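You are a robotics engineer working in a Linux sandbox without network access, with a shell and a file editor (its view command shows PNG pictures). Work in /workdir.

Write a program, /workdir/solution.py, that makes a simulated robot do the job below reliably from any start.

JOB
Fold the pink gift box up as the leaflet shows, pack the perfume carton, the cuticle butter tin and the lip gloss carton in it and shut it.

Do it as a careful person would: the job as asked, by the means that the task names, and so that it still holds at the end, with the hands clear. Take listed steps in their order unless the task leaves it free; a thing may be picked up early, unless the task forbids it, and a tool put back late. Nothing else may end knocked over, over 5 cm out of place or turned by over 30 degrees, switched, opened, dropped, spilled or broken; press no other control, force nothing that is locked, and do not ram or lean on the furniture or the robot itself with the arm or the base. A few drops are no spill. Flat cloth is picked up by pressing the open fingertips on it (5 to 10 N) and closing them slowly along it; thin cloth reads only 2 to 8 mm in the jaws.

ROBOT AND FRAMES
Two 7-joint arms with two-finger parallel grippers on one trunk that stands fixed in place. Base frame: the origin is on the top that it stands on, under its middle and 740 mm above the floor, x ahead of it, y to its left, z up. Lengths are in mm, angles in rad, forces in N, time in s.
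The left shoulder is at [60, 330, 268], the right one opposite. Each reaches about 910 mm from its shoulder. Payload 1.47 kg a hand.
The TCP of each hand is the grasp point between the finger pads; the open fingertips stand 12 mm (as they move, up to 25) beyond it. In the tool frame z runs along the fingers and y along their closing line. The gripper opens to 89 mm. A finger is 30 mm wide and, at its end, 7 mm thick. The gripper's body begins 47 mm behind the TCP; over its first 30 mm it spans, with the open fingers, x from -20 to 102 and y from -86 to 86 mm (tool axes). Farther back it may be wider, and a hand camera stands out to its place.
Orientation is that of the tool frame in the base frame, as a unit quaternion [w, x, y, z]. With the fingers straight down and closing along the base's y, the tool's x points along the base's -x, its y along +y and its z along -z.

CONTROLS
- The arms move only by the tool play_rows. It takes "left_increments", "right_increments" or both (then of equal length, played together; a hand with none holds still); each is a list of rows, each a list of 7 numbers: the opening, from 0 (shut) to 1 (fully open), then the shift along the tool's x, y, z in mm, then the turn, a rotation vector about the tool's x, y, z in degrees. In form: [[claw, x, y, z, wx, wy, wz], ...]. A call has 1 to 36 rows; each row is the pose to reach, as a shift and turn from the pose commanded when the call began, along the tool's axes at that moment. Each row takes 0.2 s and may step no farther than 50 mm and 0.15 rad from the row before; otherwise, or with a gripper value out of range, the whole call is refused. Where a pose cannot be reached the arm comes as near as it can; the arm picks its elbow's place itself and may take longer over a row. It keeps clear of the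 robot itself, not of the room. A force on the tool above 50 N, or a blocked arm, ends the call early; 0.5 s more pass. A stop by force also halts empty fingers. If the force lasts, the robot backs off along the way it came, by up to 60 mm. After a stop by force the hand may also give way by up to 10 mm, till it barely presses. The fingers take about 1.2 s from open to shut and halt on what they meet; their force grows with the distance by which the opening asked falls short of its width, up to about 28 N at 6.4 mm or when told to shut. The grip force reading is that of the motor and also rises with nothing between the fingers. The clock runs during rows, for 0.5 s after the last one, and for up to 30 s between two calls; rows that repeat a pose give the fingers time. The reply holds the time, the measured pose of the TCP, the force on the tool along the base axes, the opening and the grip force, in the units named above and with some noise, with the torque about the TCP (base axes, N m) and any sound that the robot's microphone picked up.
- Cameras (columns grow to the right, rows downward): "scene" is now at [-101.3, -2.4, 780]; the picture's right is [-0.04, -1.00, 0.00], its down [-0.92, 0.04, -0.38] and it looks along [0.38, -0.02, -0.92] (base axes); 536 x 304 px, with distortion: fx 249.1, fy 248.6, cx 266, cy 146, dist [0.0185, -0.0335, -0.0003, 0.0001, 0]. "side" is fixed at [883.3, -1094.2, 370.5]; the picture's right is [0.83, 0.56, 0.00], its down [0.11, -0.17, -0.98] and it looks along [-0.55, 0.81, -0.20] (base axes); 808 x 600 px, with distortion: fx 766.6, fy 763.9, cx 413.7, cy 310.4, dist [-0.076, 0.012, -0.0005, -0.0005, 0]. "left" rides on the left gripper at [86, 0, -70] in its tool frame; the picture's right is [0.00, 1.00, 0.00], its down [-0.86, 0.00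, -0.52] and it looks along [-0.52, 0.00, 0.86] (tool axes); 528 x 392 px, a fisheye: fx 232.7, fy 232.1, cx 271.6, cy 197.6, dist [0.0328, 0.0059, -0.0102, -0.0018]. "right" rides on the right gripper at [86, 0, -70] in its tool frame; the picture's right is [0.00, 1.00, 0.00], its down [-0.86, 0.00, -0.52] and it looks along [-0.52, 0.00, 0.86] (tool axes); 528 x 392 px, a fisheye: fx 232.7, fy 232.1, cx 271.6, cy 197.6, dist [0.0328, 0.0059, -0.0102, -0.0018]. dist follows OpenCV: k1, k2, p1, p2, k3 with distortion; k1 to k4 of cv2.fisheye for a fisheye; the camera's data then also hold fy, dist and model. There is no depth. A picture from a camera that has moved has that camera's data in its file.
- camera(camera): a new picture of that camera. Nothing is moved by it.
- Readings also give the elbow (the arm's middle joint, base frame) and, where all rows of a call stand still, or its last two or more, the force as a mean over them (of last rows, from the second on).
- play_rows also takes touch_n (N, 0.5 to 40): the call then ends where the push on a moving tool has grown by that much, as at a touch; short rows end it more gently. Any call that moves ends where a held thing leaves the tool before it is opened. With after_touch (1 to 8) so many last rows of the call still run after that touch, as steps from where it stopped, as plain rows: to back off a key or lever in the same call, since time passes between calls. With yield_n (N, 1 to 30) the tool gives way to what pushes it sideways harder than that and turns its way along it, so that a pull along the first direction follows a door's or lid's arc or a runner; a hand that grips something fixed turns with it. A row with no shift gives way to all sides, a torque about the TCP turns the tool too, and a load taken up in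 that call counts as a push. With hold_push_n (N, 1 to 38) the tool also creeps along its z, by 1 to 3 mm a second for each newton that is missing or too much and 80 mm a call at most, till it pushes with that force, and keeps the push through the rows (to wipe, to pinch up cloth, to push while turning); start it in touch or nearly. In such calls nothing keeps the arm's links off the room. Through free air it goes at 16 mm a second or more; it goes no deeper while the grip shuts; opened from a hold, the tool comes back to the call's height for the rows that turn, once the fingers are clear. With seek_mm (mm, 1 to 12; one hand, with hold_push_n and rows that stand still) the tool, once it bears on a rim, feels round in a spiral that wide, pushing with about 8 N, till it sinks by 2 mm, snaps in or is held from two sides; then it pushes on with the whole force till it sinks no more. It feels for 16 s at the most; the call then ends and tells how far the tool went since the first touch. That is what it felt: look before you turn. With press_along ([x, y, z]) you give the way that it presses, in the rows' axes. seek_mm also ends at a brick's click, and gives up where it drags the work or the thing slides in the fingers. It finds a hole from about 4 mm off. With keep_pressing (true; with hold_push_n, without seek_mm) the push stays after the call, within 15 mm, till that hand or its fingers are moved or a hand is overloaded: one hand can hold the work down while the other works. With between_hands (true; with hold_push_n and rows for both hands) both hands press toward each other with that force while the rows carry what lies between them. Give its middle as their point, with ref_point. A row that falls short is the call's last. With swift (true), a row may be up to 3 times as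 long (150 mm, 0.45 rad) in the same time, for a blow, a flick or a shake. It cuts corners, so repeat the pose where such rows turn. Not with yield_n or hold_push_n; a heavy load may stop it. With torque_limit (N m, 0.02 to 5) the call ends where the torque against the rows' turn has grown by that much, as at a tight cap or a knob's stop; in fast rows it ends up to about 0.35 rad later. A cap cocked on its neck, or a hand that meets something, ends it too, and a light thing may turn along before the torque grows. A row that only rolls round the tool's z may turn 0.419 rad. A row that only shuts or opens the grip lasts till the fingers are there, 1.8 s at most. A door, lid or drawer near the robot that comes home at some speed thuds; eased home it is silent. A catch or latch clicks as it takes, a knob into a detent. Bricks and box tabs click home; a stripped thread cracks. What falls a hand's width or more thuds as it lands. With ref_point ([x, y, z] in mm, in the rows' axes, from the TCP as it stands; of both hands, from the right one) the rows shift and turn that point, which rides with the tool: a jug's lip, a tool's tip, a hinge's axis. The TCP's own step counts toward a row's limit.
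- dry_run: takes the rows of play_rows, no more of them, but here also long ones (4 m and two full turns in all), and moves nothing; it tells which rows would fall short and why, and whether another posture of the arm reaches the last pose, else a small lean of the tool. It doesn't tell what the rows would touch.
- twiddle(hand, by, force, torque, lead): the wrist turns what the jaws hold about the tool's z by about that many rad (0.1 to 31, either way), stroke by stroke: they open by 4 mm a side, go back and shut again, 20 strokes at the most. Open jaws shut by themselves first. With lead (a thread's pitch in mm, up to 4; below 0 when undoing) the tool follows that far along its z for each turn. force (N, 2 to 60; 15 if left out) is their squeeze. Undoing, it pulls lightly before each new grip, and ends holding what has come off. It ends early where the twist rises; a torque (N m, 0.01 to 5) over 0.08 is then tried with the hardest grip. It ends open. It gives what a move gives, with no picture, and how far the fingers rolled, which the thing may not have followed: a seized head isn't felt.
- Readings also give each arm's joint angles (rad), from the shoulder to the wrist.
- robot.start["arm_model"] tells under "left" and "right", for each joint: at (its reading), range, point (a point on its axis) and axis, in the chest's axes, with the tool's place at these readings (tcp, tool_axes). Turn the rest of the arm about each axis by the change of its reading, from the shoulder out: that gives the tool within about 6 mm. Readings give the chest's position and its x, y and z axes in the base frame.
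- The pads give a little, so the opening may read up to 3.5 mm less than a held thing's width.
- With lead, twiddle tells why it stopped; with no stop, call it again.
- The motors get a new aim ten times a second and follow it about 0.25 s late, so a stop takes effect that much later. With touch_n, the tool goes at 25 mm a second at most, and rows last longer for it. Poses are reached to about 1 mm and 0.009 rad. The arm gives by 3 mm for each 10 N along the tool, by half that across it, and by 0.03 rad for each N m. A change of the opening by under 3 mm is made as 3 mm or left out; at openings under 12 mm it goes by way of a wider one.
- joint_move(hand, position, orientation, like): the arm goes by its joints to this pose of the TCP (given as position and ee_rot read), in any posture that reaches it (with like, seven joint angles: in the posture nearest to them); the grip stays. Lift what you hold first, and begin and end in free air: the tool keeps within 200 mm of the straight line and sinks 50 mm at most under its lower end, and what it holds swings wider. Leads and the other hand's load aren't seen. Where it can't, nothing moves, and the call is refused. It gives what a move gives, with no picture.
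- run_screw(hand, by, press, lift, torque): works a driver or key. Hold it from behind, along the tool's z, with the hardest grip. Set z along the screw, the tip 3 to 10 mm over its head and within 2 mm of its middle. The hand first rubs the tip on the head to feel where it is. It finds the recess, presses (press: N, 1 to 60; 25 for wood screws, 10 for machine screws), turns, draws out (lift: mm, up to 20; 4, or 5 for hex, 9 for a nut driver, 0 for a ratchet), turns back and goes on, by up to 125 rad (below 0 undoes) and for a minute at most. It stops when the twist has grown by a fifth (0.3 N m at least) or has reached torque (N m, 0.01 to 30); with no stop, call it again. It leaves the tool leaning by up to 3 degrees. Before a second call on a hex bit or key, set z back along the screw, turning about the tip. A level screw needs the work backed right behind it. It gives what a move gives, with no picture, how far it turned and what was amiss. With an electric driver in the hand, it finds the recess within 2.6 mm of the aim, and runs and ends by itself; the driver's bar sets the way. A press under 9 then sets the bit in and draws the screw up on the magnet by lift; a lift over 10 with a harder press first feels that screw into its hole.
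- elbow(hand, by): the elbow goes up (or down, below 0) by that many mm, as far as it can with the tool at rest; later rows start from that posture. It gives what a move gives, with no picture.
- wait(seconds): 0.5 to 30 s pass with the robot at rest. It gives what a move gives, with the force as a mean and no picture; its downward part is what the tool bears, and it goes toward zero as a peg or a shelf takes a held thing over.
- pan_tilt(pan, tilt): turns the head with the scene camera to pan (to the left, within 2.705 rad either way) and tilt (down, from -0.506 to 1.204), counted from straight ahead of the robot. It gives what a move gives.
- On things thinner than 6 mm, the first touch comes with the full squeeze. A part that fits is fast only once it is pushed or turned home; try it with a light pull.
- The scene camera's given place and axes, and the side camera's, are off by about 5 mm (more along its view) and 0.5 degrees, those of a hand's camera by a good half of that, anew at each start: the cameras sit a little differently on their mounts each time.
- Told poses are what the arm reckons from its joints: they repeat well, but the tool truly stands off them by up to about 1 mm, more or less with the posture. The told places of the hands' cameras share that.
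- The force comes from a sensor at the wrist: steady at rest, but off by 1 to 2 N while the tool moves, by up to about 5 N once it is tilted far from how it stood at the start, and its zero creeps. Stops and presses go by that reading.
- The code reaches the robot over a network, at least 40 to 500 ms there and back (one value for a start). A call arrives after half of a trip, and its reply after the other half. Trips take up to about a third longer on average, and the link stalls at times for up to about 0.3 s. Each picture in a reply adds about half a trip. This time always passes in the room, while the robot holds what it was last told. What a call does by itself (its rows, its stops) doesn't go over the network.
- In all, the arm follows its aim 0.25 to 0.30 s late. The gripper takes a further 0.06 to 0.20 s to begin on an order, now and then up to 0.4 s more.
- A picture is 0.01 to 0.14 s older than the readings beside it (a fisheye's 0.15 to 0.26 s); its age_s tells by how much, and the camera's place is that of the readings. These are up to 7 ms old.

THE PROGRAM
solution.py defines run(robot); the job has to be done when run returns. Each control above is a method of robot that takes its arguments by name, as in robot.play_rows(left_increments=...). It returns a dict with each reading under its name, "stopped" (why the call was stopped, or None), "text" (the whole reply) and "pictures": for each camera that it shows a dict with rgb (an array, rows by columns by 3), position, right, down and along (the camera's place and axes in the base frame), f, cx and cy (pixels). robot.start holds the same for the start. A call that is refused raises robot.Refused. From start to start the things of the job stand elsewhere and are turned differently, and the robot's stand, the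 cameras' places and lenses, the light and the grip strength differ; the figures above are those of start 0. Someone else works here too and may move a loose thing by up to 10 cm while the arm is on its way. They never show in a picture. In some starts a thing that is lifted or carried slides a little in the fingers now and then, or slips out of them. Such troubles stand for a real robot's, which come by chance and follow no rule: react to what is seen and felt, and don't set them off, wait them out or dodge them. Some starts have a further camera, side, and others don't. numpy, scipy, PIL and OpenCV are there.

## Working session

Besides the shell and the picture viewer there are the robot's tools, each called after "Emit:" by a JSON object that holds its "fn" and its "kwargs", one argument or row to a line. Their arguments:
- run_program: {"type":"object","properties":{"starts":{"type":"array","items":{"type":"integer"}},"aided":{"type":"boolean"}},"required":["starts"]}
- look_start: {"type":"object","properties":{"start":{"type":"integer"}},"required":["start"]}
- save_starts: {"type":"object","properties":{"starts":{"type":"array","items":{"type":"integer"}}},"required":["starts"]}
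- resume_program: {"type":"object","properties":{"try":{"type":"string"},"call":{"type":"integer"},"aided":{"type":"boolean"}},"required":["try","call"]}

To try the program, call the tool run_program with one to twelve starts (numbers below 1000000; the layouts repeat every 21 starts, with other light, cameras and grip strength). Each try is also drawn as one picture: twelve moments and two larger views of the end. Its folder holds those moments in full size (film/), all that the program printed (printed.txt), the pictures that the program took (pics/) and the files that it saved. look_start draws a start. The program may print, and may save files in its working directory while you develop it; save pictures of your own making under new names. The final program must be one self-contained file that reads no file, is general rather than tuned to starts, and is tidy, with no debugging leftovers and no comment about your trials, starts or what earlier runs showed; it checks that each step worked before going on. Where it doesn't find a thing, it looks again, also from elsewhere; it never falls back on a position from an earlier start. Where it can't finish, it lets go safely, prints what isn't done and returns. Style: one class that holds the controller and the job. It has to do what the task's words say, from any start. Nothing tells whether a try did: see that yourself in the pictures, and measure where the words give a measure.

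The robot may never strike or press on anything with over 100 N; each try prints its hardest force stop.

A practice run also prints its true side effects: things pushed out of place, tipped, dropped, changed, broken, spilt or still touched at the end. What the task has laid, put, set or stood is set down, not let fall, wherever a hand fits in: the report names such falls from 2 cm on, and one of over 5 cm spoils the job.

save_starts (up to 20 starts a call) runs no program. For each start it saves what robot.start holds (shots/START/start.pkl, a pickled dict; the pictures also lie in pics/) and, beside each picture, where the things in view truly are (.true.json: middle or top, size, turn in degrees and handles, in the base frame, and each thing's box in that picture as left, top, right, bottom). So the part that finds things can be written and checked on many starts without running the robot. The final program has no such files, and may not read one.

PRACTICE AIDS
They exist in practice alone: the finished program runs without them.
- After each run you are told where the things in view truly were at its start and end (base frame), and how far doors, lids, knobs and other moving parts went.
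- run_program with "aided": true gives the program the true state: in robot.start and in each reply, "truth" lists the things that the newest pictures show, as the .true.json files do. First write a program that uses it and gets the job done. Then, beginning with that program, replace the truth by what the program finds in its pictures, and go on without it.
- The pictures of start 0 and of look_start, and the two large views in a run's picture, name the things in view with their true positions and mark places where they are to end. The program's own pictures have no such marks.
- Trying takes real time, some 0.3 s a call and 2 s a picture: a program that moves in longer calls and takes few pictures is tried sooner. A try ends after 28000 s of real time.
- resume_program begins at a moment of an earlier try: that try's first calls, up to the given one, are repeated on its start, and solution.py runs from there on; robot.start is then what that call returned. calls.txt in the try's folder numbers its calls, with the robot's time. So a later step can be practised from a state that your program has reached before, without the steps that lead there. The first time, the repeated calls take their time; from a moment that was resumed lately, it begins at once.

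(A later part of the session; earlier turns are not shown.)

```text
truly, at the start (base frame, mm): pink gift box middle [87.0, -159.0, 2.0], turned -102.0 degrees; perfume carton middle [212.0, -532.0, 13.0], turned -14.0 degrees; pink gift box inside top [91.0, -160.0, 3.0], turned -102.0 degrees; cuticle butter tin middle [193.0, -610.0, 13.0], turned -14.0 degrees; lip gloss carton middle [228.0, -464.0, 13.0], turned -14.0 degrees; gift box leaflet middle [473.0, -268.0, 133.0], turned -97.0 degrees; pink gift box left lid wing middle [275.0, -93.0, 2.0], turned to 0.0 degrees (shut 90.0, open 0.0); pink gift box tuck flap middle [331.0, -213.0, 2.0], turned to -0.0 degrees (shut 90.0, open 0.0); present tray middle [209.0, -542.0, 5.0], turned -14.0 degrees; pink gift box lid middle [252.0, -195.0, 2.0], turned to -0.0 degrees (shut 90.0, open 0.0); pink gift box left back ear middle [194.0, -66.0, 2.0], turned to 0.0 degrees (shut 90.0, open 0.0); pink gift box back wall middle [171.0, -177.0, 2.0], turned to -0.0 degrees (shut 90.0, open 0.0); pink gift box right inner wall middle [45.0, -349.0, 2.0], turned to 0.0 degrees (shut 90.0, open 0.0); pink gift box left inner wall middle [129.0, 31.0, 2.0], turned to 0.0 degrees (shut 90.0, open 0.0); pink gift box left wall top middle [121.0, -3.0, 2.0], turned to 0.0 degrees (shut 90.0, open 0.0); pink gift box left outer wall middle [114.0, -37.0, 2.0], turned to -0.0 degrees (shut 90.0, open 0.0)
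truly, at the end (base frame, mm): pink gift box middle [301.0, -178.0, 2.0], turned 75.0 degrees; perfume carton middle [309.0, -121.0, 12.0], turned -17.0 degrees; pink gift box inside top [297.0, -177.0, 3.0], turned 75.0 degrees; cuticle butter tin middle [281.0, -174.0, 12.0], turned -27.0 degrees; lip gloss carton middle [283.0, -230.0, 12.0], turned -13.0 degrees; pink gift box right wall top middle [324.0, -91.0, 64.0], turned to 93.9 degrees (shut 90.0, open 0.0); pink gift box right lid wing middle [321.0, -98.0, 39.0], turned to 89.6 degrees (shut 90.0, open 0.0); pink gift box right outer wall middle [325.0, -87.0, 33.0], turned to 89.6 degrees (shut 90.0, open 0.0); pink gift box right inner wall middle [323.0, -94.0, 33.0], turned to 85.4 degrees (shut 90.0, open 0.0); pink gift box right back ear middle [295.0, -83.0, 31.0], turned to 89.5 degrees (shut 90.0, open 0.0); pink gift box lid middle [301.0, -178.0, 62.0], turned to 91.2 degrees (shut 90.0, open 0.0); pink gift box front wall middle [354.0, -192.0, 33.0], turned to 89.2 degrees (shut 90.0, open 0.0); pink gift box tuck flap middle [351.0, -191.0, 32.0], turned to 88.4 degrees (shut 90.0, open 0.0); pink gift box back wall middle [249.0, -164.0, 33.0], turned to 91.2 degrees (shut 90.0, open 0.0); gift box leaflet middle [478.0, -265.0, 133.0], turned -96.0 degrees; pink gift box left wall top middle [278.0, -265.0, 64.0], turned to 91.8 degrees (shut 90.0, open 0.0)
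truly, parts that move: pink gift box left lid wing turns from 90 (shut) to 0 (open) degrees: 0 at the start, 0 to 150.3 on the way, 89 at the end; pink gift box tuck flap turns from 90 (shut) to 0 (open) degrees: -0 at the start, -0 to 145.3 on the way, 88.4 at the end; pink gift box lid turns from 90 (shut) to 0 (open) degrees: -0 at the start, -35.1 to 91.3 on the way, 91.2 at the end; pink gift box left back ear turns from 90 (shut) to 0 (open) degrees: 0 at the start, -4.5 to 137.5 on the way, 89.5 at the end; pink gift box back wall turns from 90 (shut) to 0 (open) degrees: -0 at the start, -0.1 to 137.8 on the way, 91.2 at the end; pink gift box right inner wall turns from 90 (shut) to 0 (open) degrees: 0 at the start, 0 to 109.4 on the way, 85.4 at the end; pink gift box left inner wall turns from 90 (shut) to 0 (open) degrees: 0 at the start, 0 to 108.1 on the way, 87.6 at the end; pink gift box left wall top turns from 90 (shut) to 0 (open) degrees: 0 at the start, -1 to 94.9 on the way, 91.8 at the end
The box is folded, packed and shut.

start 437: the program ran to its end; ended at 2065 s after 868 calls; force stops 0; side effects: none; picture: runs/093_start437/film.png
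truly, at the start (base frame, mm): pink gift box middle [142.0, 83.0, 2.0], turned 111.0 degrees; perfume carton middle [75.0, 504.0, 13.0], turned 83.0 degrees; pink gift box inside top [138.0, 82.0, 3.0], turned 111.0 degrees; cuticle butter tin middle [154.0, 495.0, 13.0], turned 83.0 degrees; lip gloss carton middle [6.0, 513.0, 13.0], turned 83.0 degrees; present tray middle [85.0, 503.0, 5.0], turned 83.0 degrees; pink gift box left front ear middle [261.0, 7.0, 2.0], turned to -0.0 degrees (shut 90.0, open 0.0); pink gift box front wall middle [221.0, 114.0, 2.0], turned to 0.0 degrees (shut 90.0, open 0.0); pink gift box left outer wall middle [186.0, -34.0, 2.0], turned to -0.0 degrees (shut 90.0, open 0.0); pink gift box left wall top middle [198.0, -66.0, 2.0], turned to 0.0 degrees (shut 90.0, open 0.0); pink gift box left inner wall middle [211.0, -98.0, 2.0], turned to 0.0 degrees (shut 90.0, open 0.0); pink gift box right front ear middle [180.0, 220.0, 2.0], turned to -0.0 degrees (shut 90.0, open 0.0)
truly, at the end (base frame, mm): pink gift box middle [197.0, 59.0, 2.0], turned -150.0 degrees; perfume carton middle [250.0, 75.0, 12.0], turned 118.0 degrees; pink gift box inside top [199.0, 56.0, 3.0], turned -150.0 degrees; cuticle butter tin middle [202.0, 36.0, 12.0], turned -176.0 degrees; pink gift box left wall top middle [275.0, 104.0, 64.0], turned to 91.1 degrees (shut 90.0, open 0.0); pink gift box left back ear middle [290.0, 78.0, 31.0], turned to 89.5 degrees (shut 90.0, open 0.0); pink gift box left lid wing middle [268.0, 101.0, 44.0], turned to 89.5 degrees (shut 90.0, open 0.0); pink gift box left outer wall middle [278.0, 105.0, 33.0], turned to 89.6 degrees (shut 90.0, open 0.0); pink gift box left inner wall middle [272.0, 102.0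, 33.0], turned to 88.2 degrees (shut 90.0, open 0.0); pink gift box left front ear middle [260.0, 130.0, 32.0], turned to 89.5 degrees (shut 90.0, open 0.0); pink gift box lid middle [197.0, 59.0, 68.0], turned to 85.7 degrees (shut 90.0, open 0.0); pink gift box back wall middle [223.0, 13.0, 33.0], turned to 91.1 degrees (shut 90.0, open 0.0); pink gift box tuck flap middle [171.0, 104.0, 42.0], turned to 93.7 degrees (shut 90.0, open 0.0); pink gift box front wall middle [170.0, 107.0, 33.0], turned to 89.3 degrees (shut 90.0, open 0.0); pink gift box right wall top middle [118.0, 15.0, 64.0], turned to 92.3 degrees (shut 90.0, open 0.0); pink gift box right lid wing middle [125.0, 20.0, 44.0], turned to 90.2 degrees (shut 90.0, open 0.0)
truly, parts that move: pink gift box left front ear turns from 90 (shut) to 0 (open) degrees: -0 at the start, -10.8 to 138.1 on the way, 89.5 at the end; pink gift box front wall turns from 90 (shut) to 0 (open) degrees: 0 at the start, 0 to 140.2 on the way, 89.3 at the end; pink gift box left outer wall turns from 90 (shut) to 0 (open) degrees: -0 at the start, -0 to 90.4 on the way, 89.6 at the end; pink gift box left wall top turns from 90 (shut) to 0 (open) degrees: 0 at the start, -2.2 to 97.9 on the way, 91.1 at the end; pink gift box left inner wall turns from 90 (shut) to 0 (open) degrees: 0 at the start, 0 to 109.2 on the way, 88.2 at the end; pink gift box right front ear turns from 90 (shut) to 0 (open) degrees: -0 at the start, -10.8 to 137.2 on the way, 89.5 at the end; pink gift box back wall turns from 90 (shut) to 0 (open) degrees: -0 at the start, -0.1 to 139.6 on the way, 91.1 at the end; pink gift box left back ear turns from 90 (shut) to 0 (open) degrees: 0 at the start, -1 to 136.2 on the way, 89.5 at the end
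1360 s: trying again to roll a side wall in: there is no free way for the right hand
The box is folded, packed and shut.

start 438: the program ran to its end; ended at 2295 s after 909 calls; force stops 0; side effects: none; picture: runs/093_start438/film.png
truly, at the start (base frame, mm): pink gift box middle [55.0, -163.0, 2.0], turned -83.0 degrees; perfume carton middle [92.0, -523.0, 13.0], turned -71.0 degrees; pink gift box inside top [59.0, -163.0, 3.0], turned -83.0 degrees; cuticle butter tin middle [16.0, -549.0, 13.0], turned -71.0 degrees; lip gloss carton middle [158.0, -501.0, 13.0], turned -71.0 degrees; gift box leaflet middle [434.0, -154.0, 133.0], turned -81.0 degrees; pink gift box tuck flap middle [303.0, -135.0, 2.0], turned to -0.0 degrees (shut 90.0, open 0.0); pink gift box left lid wing middle [211.0, -39.0, 2.0], turned to 0.0 degrees (shut 90.0, open 0.0); pink gift box lid middle [223.0, -144.0, 2.0], turned to -0.0 degrees (shut 90.0, open 0.0); pink gift box left back ear middle [125.0, -41.0, 2.0], turned to 0.0 degrees (shut 90.0, open 0.0); pink gift box right lid wing middle [235.0, -248.0, 2.0], turned to 0.0 degrees (shut 90.0, open 0.0); pink gift box back wall middle [140.0, -153.0, 2.0], turned to -0.0 degrees (shut 90.0, open 0.0); present tray middle [83.0, -527.0, 5.0], turned -71.0 degrees; pink gift box right back ear middle [151.0, -267.0, 2.0], turned to 0.0 degrees (shut 90.0, open 0.0); pink gift box left outer wall middle [41.0, -39.0, 2.0], turned to -0.0 degrees (shut 90.0, open 0.0); pink gift box left wall top middle [37.0, -4.0, 2.0], turned to 0.0 degrees (shut 90.0, open 0.0)
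truly, at the end (base frame, mm): pink gift box middle [197.0, -99.0, 2.0], turned -164.0 degrees; perfume carton middle [150.0, -116.0, 12.0], turned 104.0 degrees; cuticle butter tin middle [205.0, -116.0, 12.0], turned 62.0 degrees; lip gloss carton middle [248.0, -87.0, 12.0], turned 110.0 degrees; gift box leaflet middle [435.0, -154.0, 133.0], turned -82.0 degrees; pink gift box back wall middle [211.0, -150.0, 33.0], turned to 91.2 degrees (shut 90.0, open 0.0); pink gift box left back ear middle [291.0, -103.0, 31.0], turned to 89.5 degrees (shut 90.0, open 0.0); pink gift box left wall top middle [283.0, -74.0, 64.0], turned to 92.1 degrees (shut 90.0, open 0.0); pink gift box left lid wing middle [276.0, -77.0, 39.0], turned to 89.0 degrees (shut 90.0, open 0.0); pink gift box lid middle [197.0, -99.0, 62.0], turned to 91.1 degrees (shut 90.0, open 0.0); pink gift box left inner wall middle [280.0, -75.0, 33.0], turned to 87.2 degrees (shut 90.0, open 0.0); pink gift box left outer wall middle [287.0, -73.0, 33.0], turned to 89.6 degrees (shut 90.0, open 0.0); pink gift box left front ear middle [275.0, -45.0, 32.0], turned to 89.5 degrees (shut 90.0, open 0.0); pink gift box right back ear middle [118.0, -151.0, 31.0], turned to 89.5 degrees (shut 90.0, open 0.0); pink gift box right wall top middle [110.0, -123.0, 65.0], turned to 90.1 degrees (shut 90.0, open 0.0); pink gift box right lid wing middle [117.0, -122.0, 39.0], turned to 89.1 degrees (shut 90.0, open 0.0)
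truly, parts that move: pink gift box tuck flap turns from 90 (shut) to 0 (open) degrees: -0 at the start, -0 to 141.9 on the way, 88.5 at the end; pink gift box left lid wing turns from 90 (shut) to 0 (open) degrees: 0 at the start, 0 to 149.9 on the way, 89 at the end; pink gift box lid turns from 90 (shut) to 0 (open) degrees: -0 at the start, -34.8 to 91.4 on the way, 91.1 at the end; pink gift box left back ear turns from 90 (shut) to 0 (open) degrees: 0 at the start, -8.6 to 137.7 on the way, 89.5 at the end; pink gift box right lid wing turns from 90 (shut) to 0 (open) degrees: 0 at the start, 0 to 151.8 on the way, 89.1 at the end; pink gift box back wall turns from 90 (shut) to 0 (open) degrees: -0 at the start, -0.1 to 140.3 on the way, 91.2 at the end; pink gift box right back ear turns from 90 (shut) to 0 (open) degrees: 0 at the start, -0.9 to 139.1 on the way, 89.5 at the end; pink gift box left outer wall turns from 90 (shut) to 0 (open) degrees: -0 at the start, -0 to 90.4 on the way, 89.6 at the end
294 s: trying again to fold the front wall up: there is no free way for the right hand
433 s: trying again to bend the tuck flap: there is no free way for the right hand
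541 s: trying again to fold the back wall up: there is no free way for the right hand
660 s: trying again to turn a front ear in: there is no free way for the right hand
The box is folded, packed and shut.

start 440: the program ran to its end; ended at 2247 s after 922 calls; force stops 0; side effects: none; picture: runs/093_start440/film.png
truly, at the start (base frame, mm): pink gift box middle [157.0, 148.0, 2.0], turned 106.0 degrees; perfume carton middle [94.0, 492.0, 13.0], turned -85.0 degrees; pink gift box inside top [153.0, 147.0, 3.0], turned 106.0 degrees; cuticle butter tin middle [14.0, 484.0, 13.0], turned -85.0 degrees; lip gloss carton middle [163.0, 498.0, 13.0], turned -85.0 degrees; present tray middle [84.0, 491.0, 5.0], turned -85.0 degrees; pink gift box left front ear middle [269.0, 62.0, 2.0], turned to -0.0 degrees (shut 90.0, open 0.0); pink gift box left wall top middle [200.0, -5.0, 2.0], turned to 0.0 degrees (shut 90.0, open 0.0); pink gift box left inner wall middle [210.0, -38.0, 2.0], turned to 0.0 degrees (shut 90.0, open 0.0); pink gift box left outer wall middle [191.0, 28.0, 2.0], turned to -0.0 degrees (shut 90.0, open 0.0); pink gift box front wall middle [239.0, 172.0, 2.0], turned to 0.0 degrees (shut 90.0, open 0.0); pink gift box right inner wall middle [104.0, 335.0, 2.0], turned to 0.0 degrees (shut 90.0, open 0.0); pink gift box left back ear middle [107.0, 16.0, 2.0], turned to 0.0 degrees (shut 90.0, open 0.0); pink gift box right wall top middle [114.0, 302.0, 2.0], turned to 0.0 degrees (shut 90.0, open 0.0)
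truly, at the end (base frame, mm): pink gift box middle [201.0, 18.0, 2.0], turned 164.0 degrees; perfume carton middle [246.0, -3.0, 12.0], turned -105.0 degrees; pink gift box inside top [200.0, 14.0, 3.0], turned 164.0 degrees; lip gloss carton middle [147.0, 31.0, 12.0], turned -107.0 degrees; pink gift box left wall top middle [288.0, -6.0, 64.0], turned to 92.6 degrees (shut 90.0, open 0.0); pink gift box lid middle [201.0, 17.0, 63.0], turned to 91.0 degrees (shut 90.0, open 0.0); pink gift box left outer wall middle [291.0, -7.0, 33.0], turned to 89.6 degrees (shut 90.0, open 0.0); pink gift box left front ear middle [296.0, 23.0, 32.0], turned to 89.5 degrees (shut 90.0, open 0.0); pink gift box left lid wing middle [279.0, -5.0, 39.0], turned to 90.4 degrees (shut 90.0, open 0.0); pink gift box left inner wall middle [284.0, -5.0, 33.0], turned to 86.7 degrees (shut 90.0, open 0.0); pink gift box right wall top middle [114.0, 42.0, 64.0], turned to 93.8 degrees (shut 90.0, open 0.0); pink gift box left back ear middle [280.0, -35.0, 31.0], turned to 89.5 degrees (shut 90.0, open 0.0); pink gift box right lid wing middle [122.0, 39.0, 39.0], turned to 91.7 degrees (shut 90.0, open 0.0); pink gift box tuck flap middle [214.0, 67.0, 33.0], turned to 88.6 degrees (shut 90.0, open 0.0); pink gift box front wall middle [215.0, 70.0, 33.0], turned to 89.3 degrees (shut 90.0, open 0.0); pink gift box back wall middle [186.0, -34.0, 33.0], turned to 91.1 degrees (shut 90.0, open 0.0)
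truly, parts that move: pink gift box left front ear turns from 90 (shut) to 0 (open) degrees: -0 at the start, -12 to 140.4 on the way, 89.5 at the end; pink gift box left wall top turns from 90 (shut) to 0 (open) degrees: 0 at the start, 0 to 98 on the way, 92.6 at the end; pink gift box left inner wall turns from 90 (shut) to 0 (open) degrees: 0 at the start, 0 to 109.7 on the way, 86.7 at the end; pink gift box left outer wall turns from 90 (shut) to 0 (open) degrees: -0 at the start, -0 to 90.4 on the way, 89.6 at the end; pink gift box front wall turns from 90 (shut) to 0 (open) degrees: 0 at the start, 0 to 140.7 on the way, 89.3 at the end; pink gift box right inner wall turns from 90 (shut) to 0 (open) degrees: 0 at the start, 0 to 108.1 on the way, 85.5 at the end; pink gift box left back ear turns from 90 (shut) to 0 (open) degrees: 0 at the start, -1.1 to 138.2 on the way, 89.5 at the end; pink gift box right wall top turns from 90 (shut) to 0 (open) degrees: 0 at the start, -1 to 98.2 on the way, 93.8 at the end
1736 s: trying again to pack the cuticle butter tin: the present is not between the fingers
The box is folded, packed and shut.
```

View /workdir/runs/093_start425/film.png

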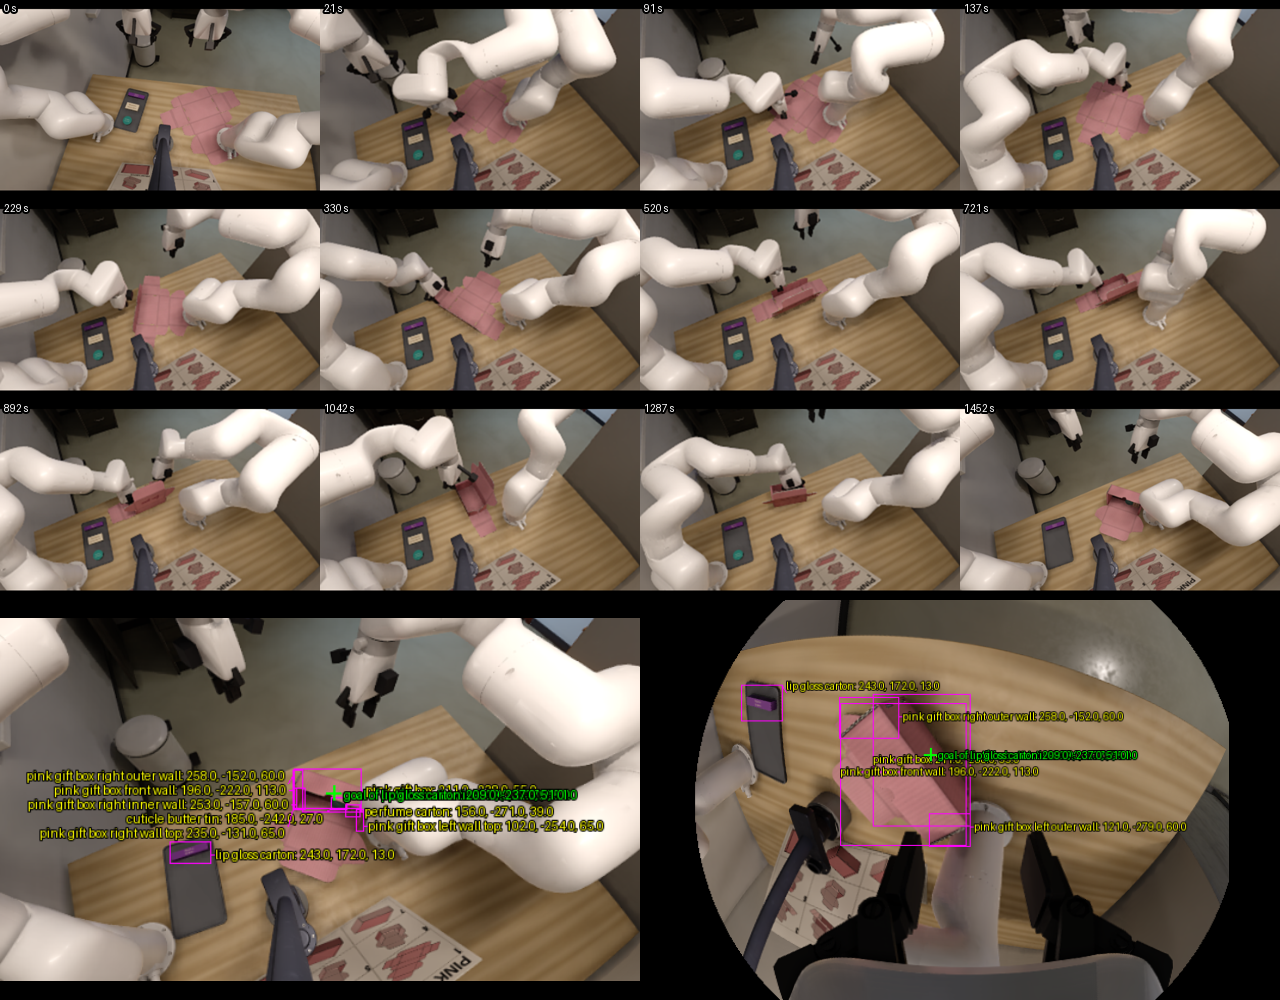

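```bash
cd /workdir; tail -n 50 runs/093_start425/calls.txt | cut -c1-200; ls runs/093_start425/pics | tail -22; ls runs/093_start425/film
```

```text
542 1344.1 s camera
543 1344.7 s camera
544 1349.4 s play_rows
545 1350.7 s joint_move
546 1351.8 s play_rows
547 1351.9 s camera
548 1357.3 s play_rows
549 1358.6 s joint_move
550 1359.6 s play_rows
551 1364.5 s play_rows
552 1365.5 s play_rows
553 1365.8 s camera
554 1367.2 s play_rows
555 1371.0 s play_rows
556 1372.0 s play_rows
557 1373.6 s play_rows
558 1375.5 s play_rows
559 1382.3 s play_rows
560 1383.3 s play_rows
561 1383.4 s camera
562 1384.8 s play_rows
563 1391.4 s play_rows
564 1392.5 s play_rows
565 1395.3 s play_rows
566 1397.4 s play_rows
567 1398.8 s play_rows
568 1400.3 s play_rows
569 1401.5 s play_rows
570 1405.4 s play_rows
571 1405.5 s camera
572 1411.6 s play_rows
573 1412.6 s play_rows
574 1412.7 s camera
575 1417.2 s play_rows
576 1418.5 s joint_move
577 1419.6 s play_rows
578 1419.7 s camera
579 1426.5 s play_rows
580 1427.5 s play_rows
581 1427.6 s camera
582 1432.3 s play_rows
583 1433.4 s play_rows
584 1433.5 s camera
585 1438.2 s play_rows
586 1438.3 s camera
587 1444.9 s play_rows
588 1445.0 s camera
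589 1449.9 s play_rows
590 1450.0 s camera
591 1452.3 s play_rows
601_right.json
601_right.png
608_left.json
608_left.png
616_left.json
616_left.png
626_right.json
626_right.png
629_left.json
629_left.png
633_right.json
633_right.png
636_right.json
636_right.png
640_left.json
640_left.png
642_left.json
642_left.png
644_right.json
644_right.png
646_right.json
646_right.png
00_0s.png
01_21s.png
02_91s.png
03_137s.png
04_229s.png
05_330s.png
06_520s.png
07_721s.png
08_892s.png
09_1042s.png
10_1287s.png
11_1452s.png
```

```bash
cd /workdir; cat mont.py | head -20; sed -n '495,562p' runs/093_start425/calls.txt | awk '{printf "%s %s %s; ", $1,$2,$4}'; echo; ls runs/093_start425/pics/*.png | tail -24 | xargs -n1 basename | tr '\n' ' '
```

```text
import sys
from PIL import Image, ImageDraw
def mont(paths, out, cols=3, scale=1.0, crop=None, labels=None):
    ims=[]
    for i,p in enumerate(paths):
        im=Image.open(p).convert('RGB')
        if crop: im=im.crop(crop)
        if scale!=1: im=im.resize((int(im.width*scale),int(im.height*scale)),Image.LANCZOS)
        ImageDraw.Draw(im).text((3,3),labels[i] if labels else '/'.join(p.split('/')[-3:]),fill=(255,255,0))
        ims.append(im)
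    w=max(i.width for i in ims);h=max(i.height for i in ims)
    rows=(len(ims)+cols-1)//cols
    M=Image.new('RGB',(w*cols,h*rows))
    for k,im in enumerate(ims): M.paste(im,((k%cols)*w,(k//cols)*h))
    M.save(out)
if __name__=='__main__':
    mont(sys.argv[4:],sys.argv[1],int(sys.argv[2]),float(sys.argv[3]))
495 1239.8 joint_move; 496 1240.8 play_rows; 497 1246.2 play_rows; 498 1247.6 joint_move; 499 1247.7 camera; 500 1253.3 play_rows; 501 1254.6 joint_move; 502 1259.9 play_rows; 503 1261.0 play_rows; 504 1261.1 camera; 505 1262.5 play_rows; 506 1266.2 play_rows; 507 1267.3 play_rows; 508 1268.9 play_rows; 509 1270.8 play_rows; 510 1279.0 play_rows; 511 1281.0 play_rows; 512 1282.1 play_rows; 513 1282.2 camera; 514 1287.0 play_rows; 515 1289.1 play_rows; 516 1290.3 play_rows; 517 1291.8 play_rows; 518 1295.7 play_rows; 519 1296.8 play_rows; 520 1296.9 camera; 521 1300.6 play_rows; 522 1300.7 camera; 523 1304.6 play_rows; 524 1305.6 play_rows; 525 1310.9 play_rows; 526 1312.5 joint_move; 527 1313.6 play_rows; 528 1313.7 camera; 529 1315.0 play_rows; 530 1318.9 play_rows; 531 1320.0 play_rows; 532 1321.6 play_rows; 533 1323.7 play_rows; 534 1331.9 play_rows; 535 1333.1 joint_move; 536 1334.2 play_rows; 537 1334.2 camera; 538 1338.8 play_rows; 539 1340.6 play_rows; 540 1342.1 play_rows; 541 1343.5 play_rows; 542 1344.1 camera; 543 1344.7 camera; 544 1349.4 play_rows; 545 1350.7 joint_move; 546 1351.8 play_rows; 547 1351.9 camera; 548 1357.3 play_rows; 549 1358.6 joint_move; 550 1359.6 play_rows; 551 1364.5 play_rows; 552 1365.5 play_rows; 553 1365.8 camera; 554 1367.2 play_rows; 555 1371.0 play_rows; 556 1372.0 play_rows; 557 1373.6 play_rows; 558 1375.5 play_rows; 559 1382.3 play_rows; 560 1383.3 play_rows; 561 1383.4 camera; 562 1384.8 play_rows; 
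502_left.png 511_left.png 515_right.png 546_left.png 552_right.png 557_left.png 566_left.png 574_left.png 576_right.png 582_right.png 591_right.png 596_right.png 597_right.png 601_right.png 608_left.png 616_left.png 626_right.png 629_left.png 633_right.png 636_right.png 640_left.png 642_left.png 644_right.png 646_right.png 
```

```bash
cd /workdir; cat src/b_move.py; sed -n '/def look/,$p' src/d_see.py
```

```text
    # ---- Moving the hands

    def measured(self, hand):
        w, x, y, z = self.reading[hand + '_ee_rot']
        return Pose(np.array(self.reading[hand + '_position']), Rotation.from_quat([x, y, z, w]).as_matrix(),
                    min(self.reading[hand + '_opening'], OPEN))

    def force(self, hand):
        return np.array(self.reading[hand + '_wrist_force'])

    def call(self, control, **arguments):
        try:
            reply = getattr(self.robot, control)(**arguments)
        except self.robot.Refused as refusal:
            raise Blocked(str(refusal))
        if 'left_position' in reply:
            self.reading = reply
        self.clicks += str(reply.get('heard')).count('click')
        self.caution = min(self.caution + 5 * ('leant on' in reply['text']), 20)
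        return reply

    def wait(self, seconds):
        self.call('wait', seconds=seconds)

    def move(self, hand, *poses, step=40., rest=0, **options):
        """Go through poses of the base frame. Returns why the move stopped early, or None."""
        rows, last = [], self.goal[hand]
        for pose in poses:
            swing = Rotation.from_matrix(last.R.T @ pose.R).as_rotvec()
            count = int(np.ceil(max(np.linalg.norm(pose.p - last.p) / step, np.linalg.norm(swing) / .13, 1e-3)))
            rows += [Pose(last.p + (pose.p - last.p) * part, last.R @ Rotation.from_rotvec(swing * part).as_matrix(),
                          pose.o) for part in np.arange(1, count + 1) / count]
            last = pose
        rows += [last] * rest
        while rows:
            stopped, done = self.play(hand, rows[:36], options)
            if stopped and 'held thing' not in stopped:
                return stopped
            rows = rows[done:]
            if stopped and rows:
                return self.move(hand, *rows, step=step, **options)
        return None

    def play(self, hand, rows, options):
        """Play one call's rows and keep track of the pose that the arm is then commanded to."""
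        start = self.goal[hand]
        increments = [[row.o / OPEN, *start.R.T @ (row.p - start.p),
                       *np.degrees(Rotation.from_matrix(start.R.T @ row.R).as_rotvec())] for row in rows]
        reply = self.call('play_rows', **{hand + '_increments': np.array(increments).tolist()}, **options)
        stopped, now = reply['stopped'], self.measured(hand)
        short = 'out of reach' in reply['text']
        touched = bool(stopped) and 'as much as was asked' in stopped
        row = re.match(r'stopped in row (\d+)', stopped or '')
        if touched and row and 'hold_push_n' not in options:
            before, after = ([start] + rows)[int(row[1]) - 1:int(row[1]) + 1]
            way = unit(after.p - before.p)
            self.goal[hand] = after._replace(p=before.p + way * ((now.p - before.p) @ way))
        elif stopped or short:
            self.goal[hand] = now._replace(o=rows[int(row[1]) - 1].o if row else rows[-1].o)
        else:
            self.goal[hand] = rows[-1]._replace(p=now.p) if 'hold_push_n' in options else rows[-1]
        if short or stopped and not touched and 'held thing' not in stopped:
            raise Blocked(stopped or f'the {hand} hand fell short')
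        return stopped, int(row[1]) if row else len(rows)

    def settle(self, hand):
        """In free air the commanded pose is taken to be the measured one, so that small errors do not add up."""
        self.goal[hand] = self.measured(hand)._replace(o=self.goal[hand].o)

    def grip(self, hand, opening):
        self.move(hand, self.goal[hand]._replace(o=opening), rest=1)

    def follow(self, hand, poses, **options):
        """Go through poses of the box frame."""
        if self.anchor:
            self.place = self.anchor()
        return self.move(hand, *(placed(pose, self.place) for pose in poses), **options)

    def touch(self, hand, way, force=2.5):
        """Move slowly by `way` until the hand touches something."""
        if not self.move(hand, shifted(self.goal[hand], way), step=1.5, touch_n=force):
            raise Blocked(f'the {hand} hand found nothing to touch')

    def give(self, hand):
        """Matrix that turns a force on the tool into the distance by which the arm gives."""
        out = unit((self.goal[hand].p - SHOULDER[hand]) * [1, 1, 0])
        axes = np.column_stack([out, cross(Z, out), Z])
        return axes @ np.linalg.inv([[1.9, 0, -1], [0, 1.9, 0], [-1, 0, 2.8]]) @ axes.T

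    def load(self, hand, wanted, zero):
        """Press on what the hand touches until the force on it is `wanted` more than `zero`."""
        for _ in range(3):
            missing = wanted + zero - self.force(hand)
            if np.linalg.norm(missing) < 2:
                break
            self.move(hand, shifted(self.goal[hand], -.85 * self.give(hand) @ missing), step=4, rest=1)

    def press(self, hand, force):
        """Come down on what is under the fingertips and keep pressing on it."""
        self.touch(hand, -Z * 18)
        way = unit(-self.give(hand) @ Z)
        self.busy.add(hand)
        self.move(hand, self.goal[hand], rest=10, hold_push_n=float(force * -way[2]), keep_pressing=True,
                  press_along=(self.goal[hand].R.T @ way).tolist())

    def withdraw(self, hand, distance=75.):
        """Draw the hand back along its fingers."""
        self.move(hand, backed(self.goal[hand], distance), rest=1)
        self.settle(hand)
        self.busy.discard(hand)

    def travel(self, hand, pose, then=(), cargo=()):
        """Go through free air to a pose of the base frame.

        The other hand, if it is free, first makes room for that way, for the poses that follow and for the balls
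        `cargo` round what they will move.
        """
        other = OTHER[hand]
        for last in (False, True):
            clear = other in self.busy
            if not clear:
                arms = self.posture(hand, self.stack([pose, *then, *self.route(hand, pose, None, 3)[0]]))[0]
                needed = np.vstack([*arms[:1 + len(then)], *cargo])
                if min(self.gap(balls, self.arm(other)) for balls in (needed, *arms)) < 75:
                    self.stand_aside(other, needed, np.vstack(arms))
                clear = self.gap(arms[:1 + len(then)], self.arm(other)).min() > 25
            route, cost = self.route(hand, pose, self.measured(other)) if clear else (None, np.inf)
            if last or cost < 4:
                return self.fly(hand, route, cost)
            # The arms are in each other's way, so this one backs off first.
            self.stand_aside(hand, *[self.arm(other)] * 2, shun=self.measured(other).p)

    def square_up(self, hand):
        """The upper arm's roll drifts from move to move. Bring it back to the posture that the planner reckons with."""
        joints = np.array(self.reading[hand + '_joint angles'])
        if abs(joints[2]) > .3 and self.arm_cost(hand, self.measured(hand))[0] < 3:
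            joints[[0, 2]] += np.array([1, -1]) * joints[2]
            with contextlib.suppress(Blocked):
                self.call('joint_move', hand=hand, position=self.reading[hand + '_position'],
                          orientation=self.reading[hand + '_ee_rot'], like=joints.tolist())
            self.settle(hand)
            self.note('square', hand, joints, self.reading[hand + '_joint angles'])

    def fly(self, hand, route, cost):
        self.note('plan', 'route', hand, float(cost))
        if cost > 9:
            raise Blocked(f'there is no free way for the {hand} hand')
        self.move(hand, *route, step=25 if self.picked else 45, rest=1)
        self.settle(hand)
        self.square_up(hand)
        if np.linalg.norm(self.goal[hand].p - route[-1].p) > .7:
            self.move(hand, route[-1], rest=1)
            self.settle(hand)

    def look(self, within=.7, calibrate=False):
        """Find the box's place and the creases that are in doubt, from as many viewpoints as that takes.

        While the blank is flat, its pictures also tell how the cameras sit on their mounts.
        """
        expected = state = self.box_state()
        doubt = np.r_[30, 30, 15, [self.doubts.get(name, self.play_in(name)) for name in CREASES]]
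        wanted = np.r_[within, within, within / 2, np.where(doubt[3:] > 4, 1.5, np.inf),
                       np.tile([.7, .7, .7, .15, .15, .15], 2) if calibrate else [np.inf] * 12, [np.inf] * 6]
        covariance, views = block_diag(np.diag(doubt ** 2), self.mount_doubt), []

        def attempt(pictures, anew):
            place = self.search_box(pictures, state, 150, state[2] + np.arange(-48, 49, 6))[0] if anew else state[:3]
            mean = np.r_[place, expected[3:]]
            start = self.scan_creases(pictures, np.r_[place, state[3:]], mean, doubt)
            return pictures, self.fit(pictures, BLANK, box_frames, 'pink', start, doubt, mean)
        for _ in range(8):
            views.append(self.best_view(BLANK, box_frames, state, covariance, wanted, views))
            fits = [attempt(views, False)]
            if fits[0][1].latest < .6:  # The box may have been moved, even since the picture before.
                fits += [attempt(views[first:], True) for first in {0, len(views) - 1}]
            kept, fit = max(fits, key=lambda option: option[1].latest + .15 * (len(option[0]) == len(views)))
            self.note('view', views[-1]['name'], fit)
            if fit.share > .45:
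                gain = np.log(np.maximum(np.diag(covariance) / wanted ** 2, 1)
                              / np.maximum(np.diag(fit.covariance) / wanted ** 2, 1)).sum()
                views, state, covariance = kept, fit.state, fit.covariance
                self.place = state[:3]
                settled = (np.diag(covariance) < wanted ** 2).all() and len(views) > (doubt[3:].max() >= 8)
                if fit.latest > .5 and (settled or gain < .5 and len(views) > 2):
                    break
        if fit.share <= .45:
            raise Failed('the box cannot be made out')
        self.note('looked', views, expected, doubt, fit)
        self.folds.update(zip(CREASES, state[3:]))
        self.doubts = {}
        if abs(state[3:]).max() < 1:
            self.mounts, self.mount_doubt = fit.mounts, covariance[len(state):, len(state):]

    def find_table(self, views):
        """The table's top is an oblong with wood just inside its edges and none just outside. The blank lies in front."""
        shape = solid([rectangle(*TABLE)], 1, 25)
        marks = [(shape.points * [1, 1, 0] - way * 28 * shape.outs, lambda maps, way=way: way * (2 * maps['table'] - 1), 1)
                 for way in (1, -1)]
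        found, score = search(views, marks, self.place, 560, np.arange(0, 180, 1.5), 16)
        self.table = self.fit(views, shape, lying(-1), 'table', found, (20, 20, 2)).state
        self.table[2] += 180 * (self.local(self.place * [1, 1, 0], self.table)[1] > 0)
        return score

    def find_leaflet(self, views):
        """The leaflet is a leaning board with pink drawings on white. It stands back from the table's front and faces it."""
        width, length = LEAFLET

        def drawings(maps):
            ink = ramp(maps['pink'], .3, .7)
            wood = maps['wood'] * ramp(maps['table'], .45, .75)  # In warm light, paper has up to half of the wood's tint.
            return np.minimum(blur(ink, 5), blur((1 - ink) * (1 - wood) * maps['lit'], 5)) * 4 - wood
        board = grid(np.linspace(-.47, .47, 12) * width, np.linspace(.04, .8, 8) * length) @ turn(X, SLOPE).T
        around = np.vstack([grid(np.linspace(-.5, .5, 12) * width, [-12]),
                            grid([-width / 2 - 15, width / 2 + 15], np.linspace(0, 200, 6)) @ turn(X, SLOPE).T])
        marks = [(board, drawings, 1), (around, lambda maps: maps['wood'], .4)]
        found, score = search(views, marks, self.table, TABLE[0] / 2, self.table[2] + np.arange(-30, 31, 3), 10,
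                              lambda spots: (self.off_edges(spots) > 190) & (self.local(spots, self.table)[..., 1] > -100))
        return self.fit(views, BOARD, lying(0, SLOPE), 'grey', found, (12, 12, 3)), score

    def locate_leaflet(self):
        covariance, views = block_diag(np.diag([400., 400, 25]), self.mount_doubt), []
        self.call('pan_tilt', pan=float(np.radians(heading(self.leaflet))), tilt=1.)
        for _ in range(3):
            views.append(self.view('scene'))
            for _ in range(2):
                views.append(self.best_view(BOARD, lying(0, SLOPE), self.leaflet, covariance, np.r_[.3, .3, .1, [np.inf] * 18], views))
            fit = max(self.fit(views, BOARD, lying(0, SLOPE), 'grey', self.leaflet, (20, 20, 5)), self.find_leaflet(views)[0],
                      key=lambda fit: fit.share)
            if fit.share > .35:
                self.leaflet = fit.state
                self.note('leaflet', fit.share, views)
                return self.leaflet
        raise Failed('the leaflet cannot be made out')

    def find_tray(self, views):
        """The tray is a grey oblong on the wood, with teal and purple on it."""
        def colourful(maps):
            return blur(ramp(np.maximum(maps['cuticle butter tin'], maps['lip gloss carton']), .4, .8), 2)

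        def bare(maps):
            return 1 - 2 * maps['wood'] - 2 * ramp(maps['pink'], .4, .7) * ramp(maps['lip gloss carton'], .4, .2)
        length, width = TRAY
        face = grid(np.linspace(-.45, .45, 8) * length, np.linspace(-.43, .43, 4) * width, 8)
        around = solid([rectangle(length + 28, width + 28)], 0, 25).points
        marks = [(face, bare, .8), (around, lambda maps: maps['wood'], 1.3),
                 (grid(np.linspace(-.42, .42, 15) * length, [0], 20), colourful, 1)]
        found, score = search(views, marks, self.table, TABLE[0] / 2 + 60, np.arange(0, 180, 6), 8,
                              lambda spots: self.off_edges(spots) > 50)
        return self.fit(views, solid([rectangle(length, width, 16)], 10, 10), lying(), 'grey', found, (10, 10, 5)), score

    def find_room(self, views):
        """Find the table, the leaflet and the tray. Returns how well each was seen."""
        score = self.find_table(views)
        fits, scores = zip(self.find_leaflet(views), self.find_tray(views))
        self.leaflet, self.tray = (fit.state for fit in fits)
        return score, *scores

    def search_box(self, views, centre, distance, yaws):
        def pink(maps):
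            return ramp(maps['pink'], .25, .55) - maps['wood']
        frames = box_frames(np.r_[0, 0, 0, [self.folds[name] for name in CREASES]])
        within = rim(BLANK._replace(points=BLANK.points - 8 * BLANK.outs), frames)[::2]
        around = rim(BLANK._replace(points=BLANK.points + 10 * BLANK.outs), frames)
        around = around[(around[:, 2] < 9) & ~covers(BLANK, frames, Z * 1e4, around - Z * 1e4)][::2]
        marks = [(within, pink, 1), (around, lambda maps: -pink(maps), len(around) / len(within))]
        return search(views, marks[:1 + (len(around) > 0)], centre, distance, yaws, 8)

    def sight(self, name, view, centre, distance, share=.5):
        """Look within a distance of `centre` for a present's colour, framed by the edges of its top.

        Its place is noted if it is there and if that share of its outline is in sight.
        """
        present = PRESENTS[name]
        shape, frames = present_shape(present)
        top, oblong = rim(shape, frames(np.zeros(3))), present.length > present.width
        face, ring = np.vstack([top - 4 * shape.outs, top * [.5, .3, 1]]), top + 7 * shape.outs
        rows, columns = np.indices(view['rgb'].shape[:2])
        tint = view['maps'][name] * framed(view, columns, rows)
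        marks = [(face[::2], lambda maps: tint, 1), (ring[::2], lambda maps: -tint, .8),
                 (top[::2], lambda maps: cv2.dilate(maps['edge'], np.ones((5, 5))), 1)]
        place, _ = search([view], marks, centre, distance, np.arange(0, 180, 6 if oblong else 180), 3)

        def shown(points):
            """Those of the present's points that are in sight, and not just past the edge of something in front of them."""
            world = spread(points, place)
            return points[self.unhidden(view, world) & self.unhidden(view, world + 12 * unit((view['position'] - world) * [1, 1, 0]))]
        for span in (20, 20, 5):
            outline = self.local(spread(top, place), self.place)
            if (abs(outline.mean(0)) < INSIDE).all():  # It cannot reach through the walls of the box.
                place = place - turn(Z, self.place[2]) @ (np.maximum(outline.max(0) - INSIDE, 0) + np.minimum(outline.min(0) + INSIDE, 0))
            rays = spread(ring, place) - view['position']  # The present's own flanks may show its colour too.
            beside = ring[~np.any([covers(shape, lying(z)(place), view['position'], rays) for z in range(1, 18, 4)], 0)]
            marks = [(shown(top), lambda maps: maps['edge'], 1), (shown(face), lambda maps: tint, .5),
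                     (beside[in_sight(view, spread(beside, place))], lambda maps: -tint, .7)]
            if len(marks[0][0]) < share * len(top) or not all(len(points) for points, *_ in marks):
                self.note('sight', name, place, 0, *np.zeros((3, 1)), view)
                return False
            place, _ = search([view], marks, place, span, place[2] + np.arange(-9, 10, 1.5) * oblong, 1)
        edges, within, without = (sample(score(view['maps']), project(view, spread(points, place)[None])) for points, score, _ in marks)
        self.note('sight', name, place, 1, edges[0], within[0], -without[0], view)
        there = np.mean(edges > .45) > .92 and within.mean() > .25 - 3 * without.mean()
        if there:
            self.presents[name] = place
        return there

    def locate(self, name):
        """Look for a present where it should be, then on the tray, in the box and between the two, then all round."""
        shape, frames = present_shape(PRESENTS[name])
        covariance = block_diag(np.diag([400., 400, 100]), self.mount_doubt)
        wanted, taken = np.r_[.6, .6, [np.inf] * 19], []
        last, between = self.hints.get(name, self.tray), (self.tray + self.place) / 2
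        around = [between + shift for shift in grid((-220, 220), (-220, 220))]
        for place in (last, last, self.tray, self.place, between, *around):
            taken.append(self.best_view(shape, frames, place, covariance, wanted, taken))
            for other in PRESENTS:
                self.sight(other, taken[-1], place, 220, .6 if other == name else .9)
            if name in self.presents:
                return
        raise Failed(f'the {name} cannot be found')

    def survey(self):
        """Find the table, the leaflet, the tray and the blank. If one is not seen, the arms move and look again."""
        views = [self.view(camera, self.reading['pictures'][camera]) for camera in CAMERAS]
        for attempt in range(4):
            for pan in np.radians([-140, -70, 0, 70, 140]):
                self.call('pan_tilt', pan=pan, tilt=1.2)
                views.append(self.view('scene'))
            self.place, score = self.search_box(views, (100, 0), 560, np.arange(0, 360, 6))
            scores = [score, *self.find_room(views)]
            self.note('survey', scores, views)
            if np.all(np.greater(scores, (.55, .4, .6 - .07 * attempt, 1.95 - .12 * attempt))):
                break
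            for hand in HANDS:
                self.stand_aside(hand, *[self.arm(OTHER[hand])] * 2, shun=self.goal[hand].p)
                views.append(self.view(hand))
        else:
            raise Failed('the blank, the leaflet or the tray of presents cannot be found')
        self.place = self.fit(views, BLANK, box_frames, 'pink', self.box_state(), [20, 20, 8] + [.1] * len(CREASES)).state[:3]
        self.call('pan_tilt', pan=float(np.radians(heading(self.place - [-160, 0, 0]))), tilt=1.1)
        self.look(calibrate=True)
        self.find_room([self.mounted(view, self.mounts) for view in views])
```

```bash
cd /workdir; python mont.py v/m.png 3 0.8 $(for n in 566_left 574_left 576_right 591_right 596_right 597_right 601_right 608_left 616_left; do echo runs/093_start425/pics/$n.png; done)
```

```text
(no output)
```

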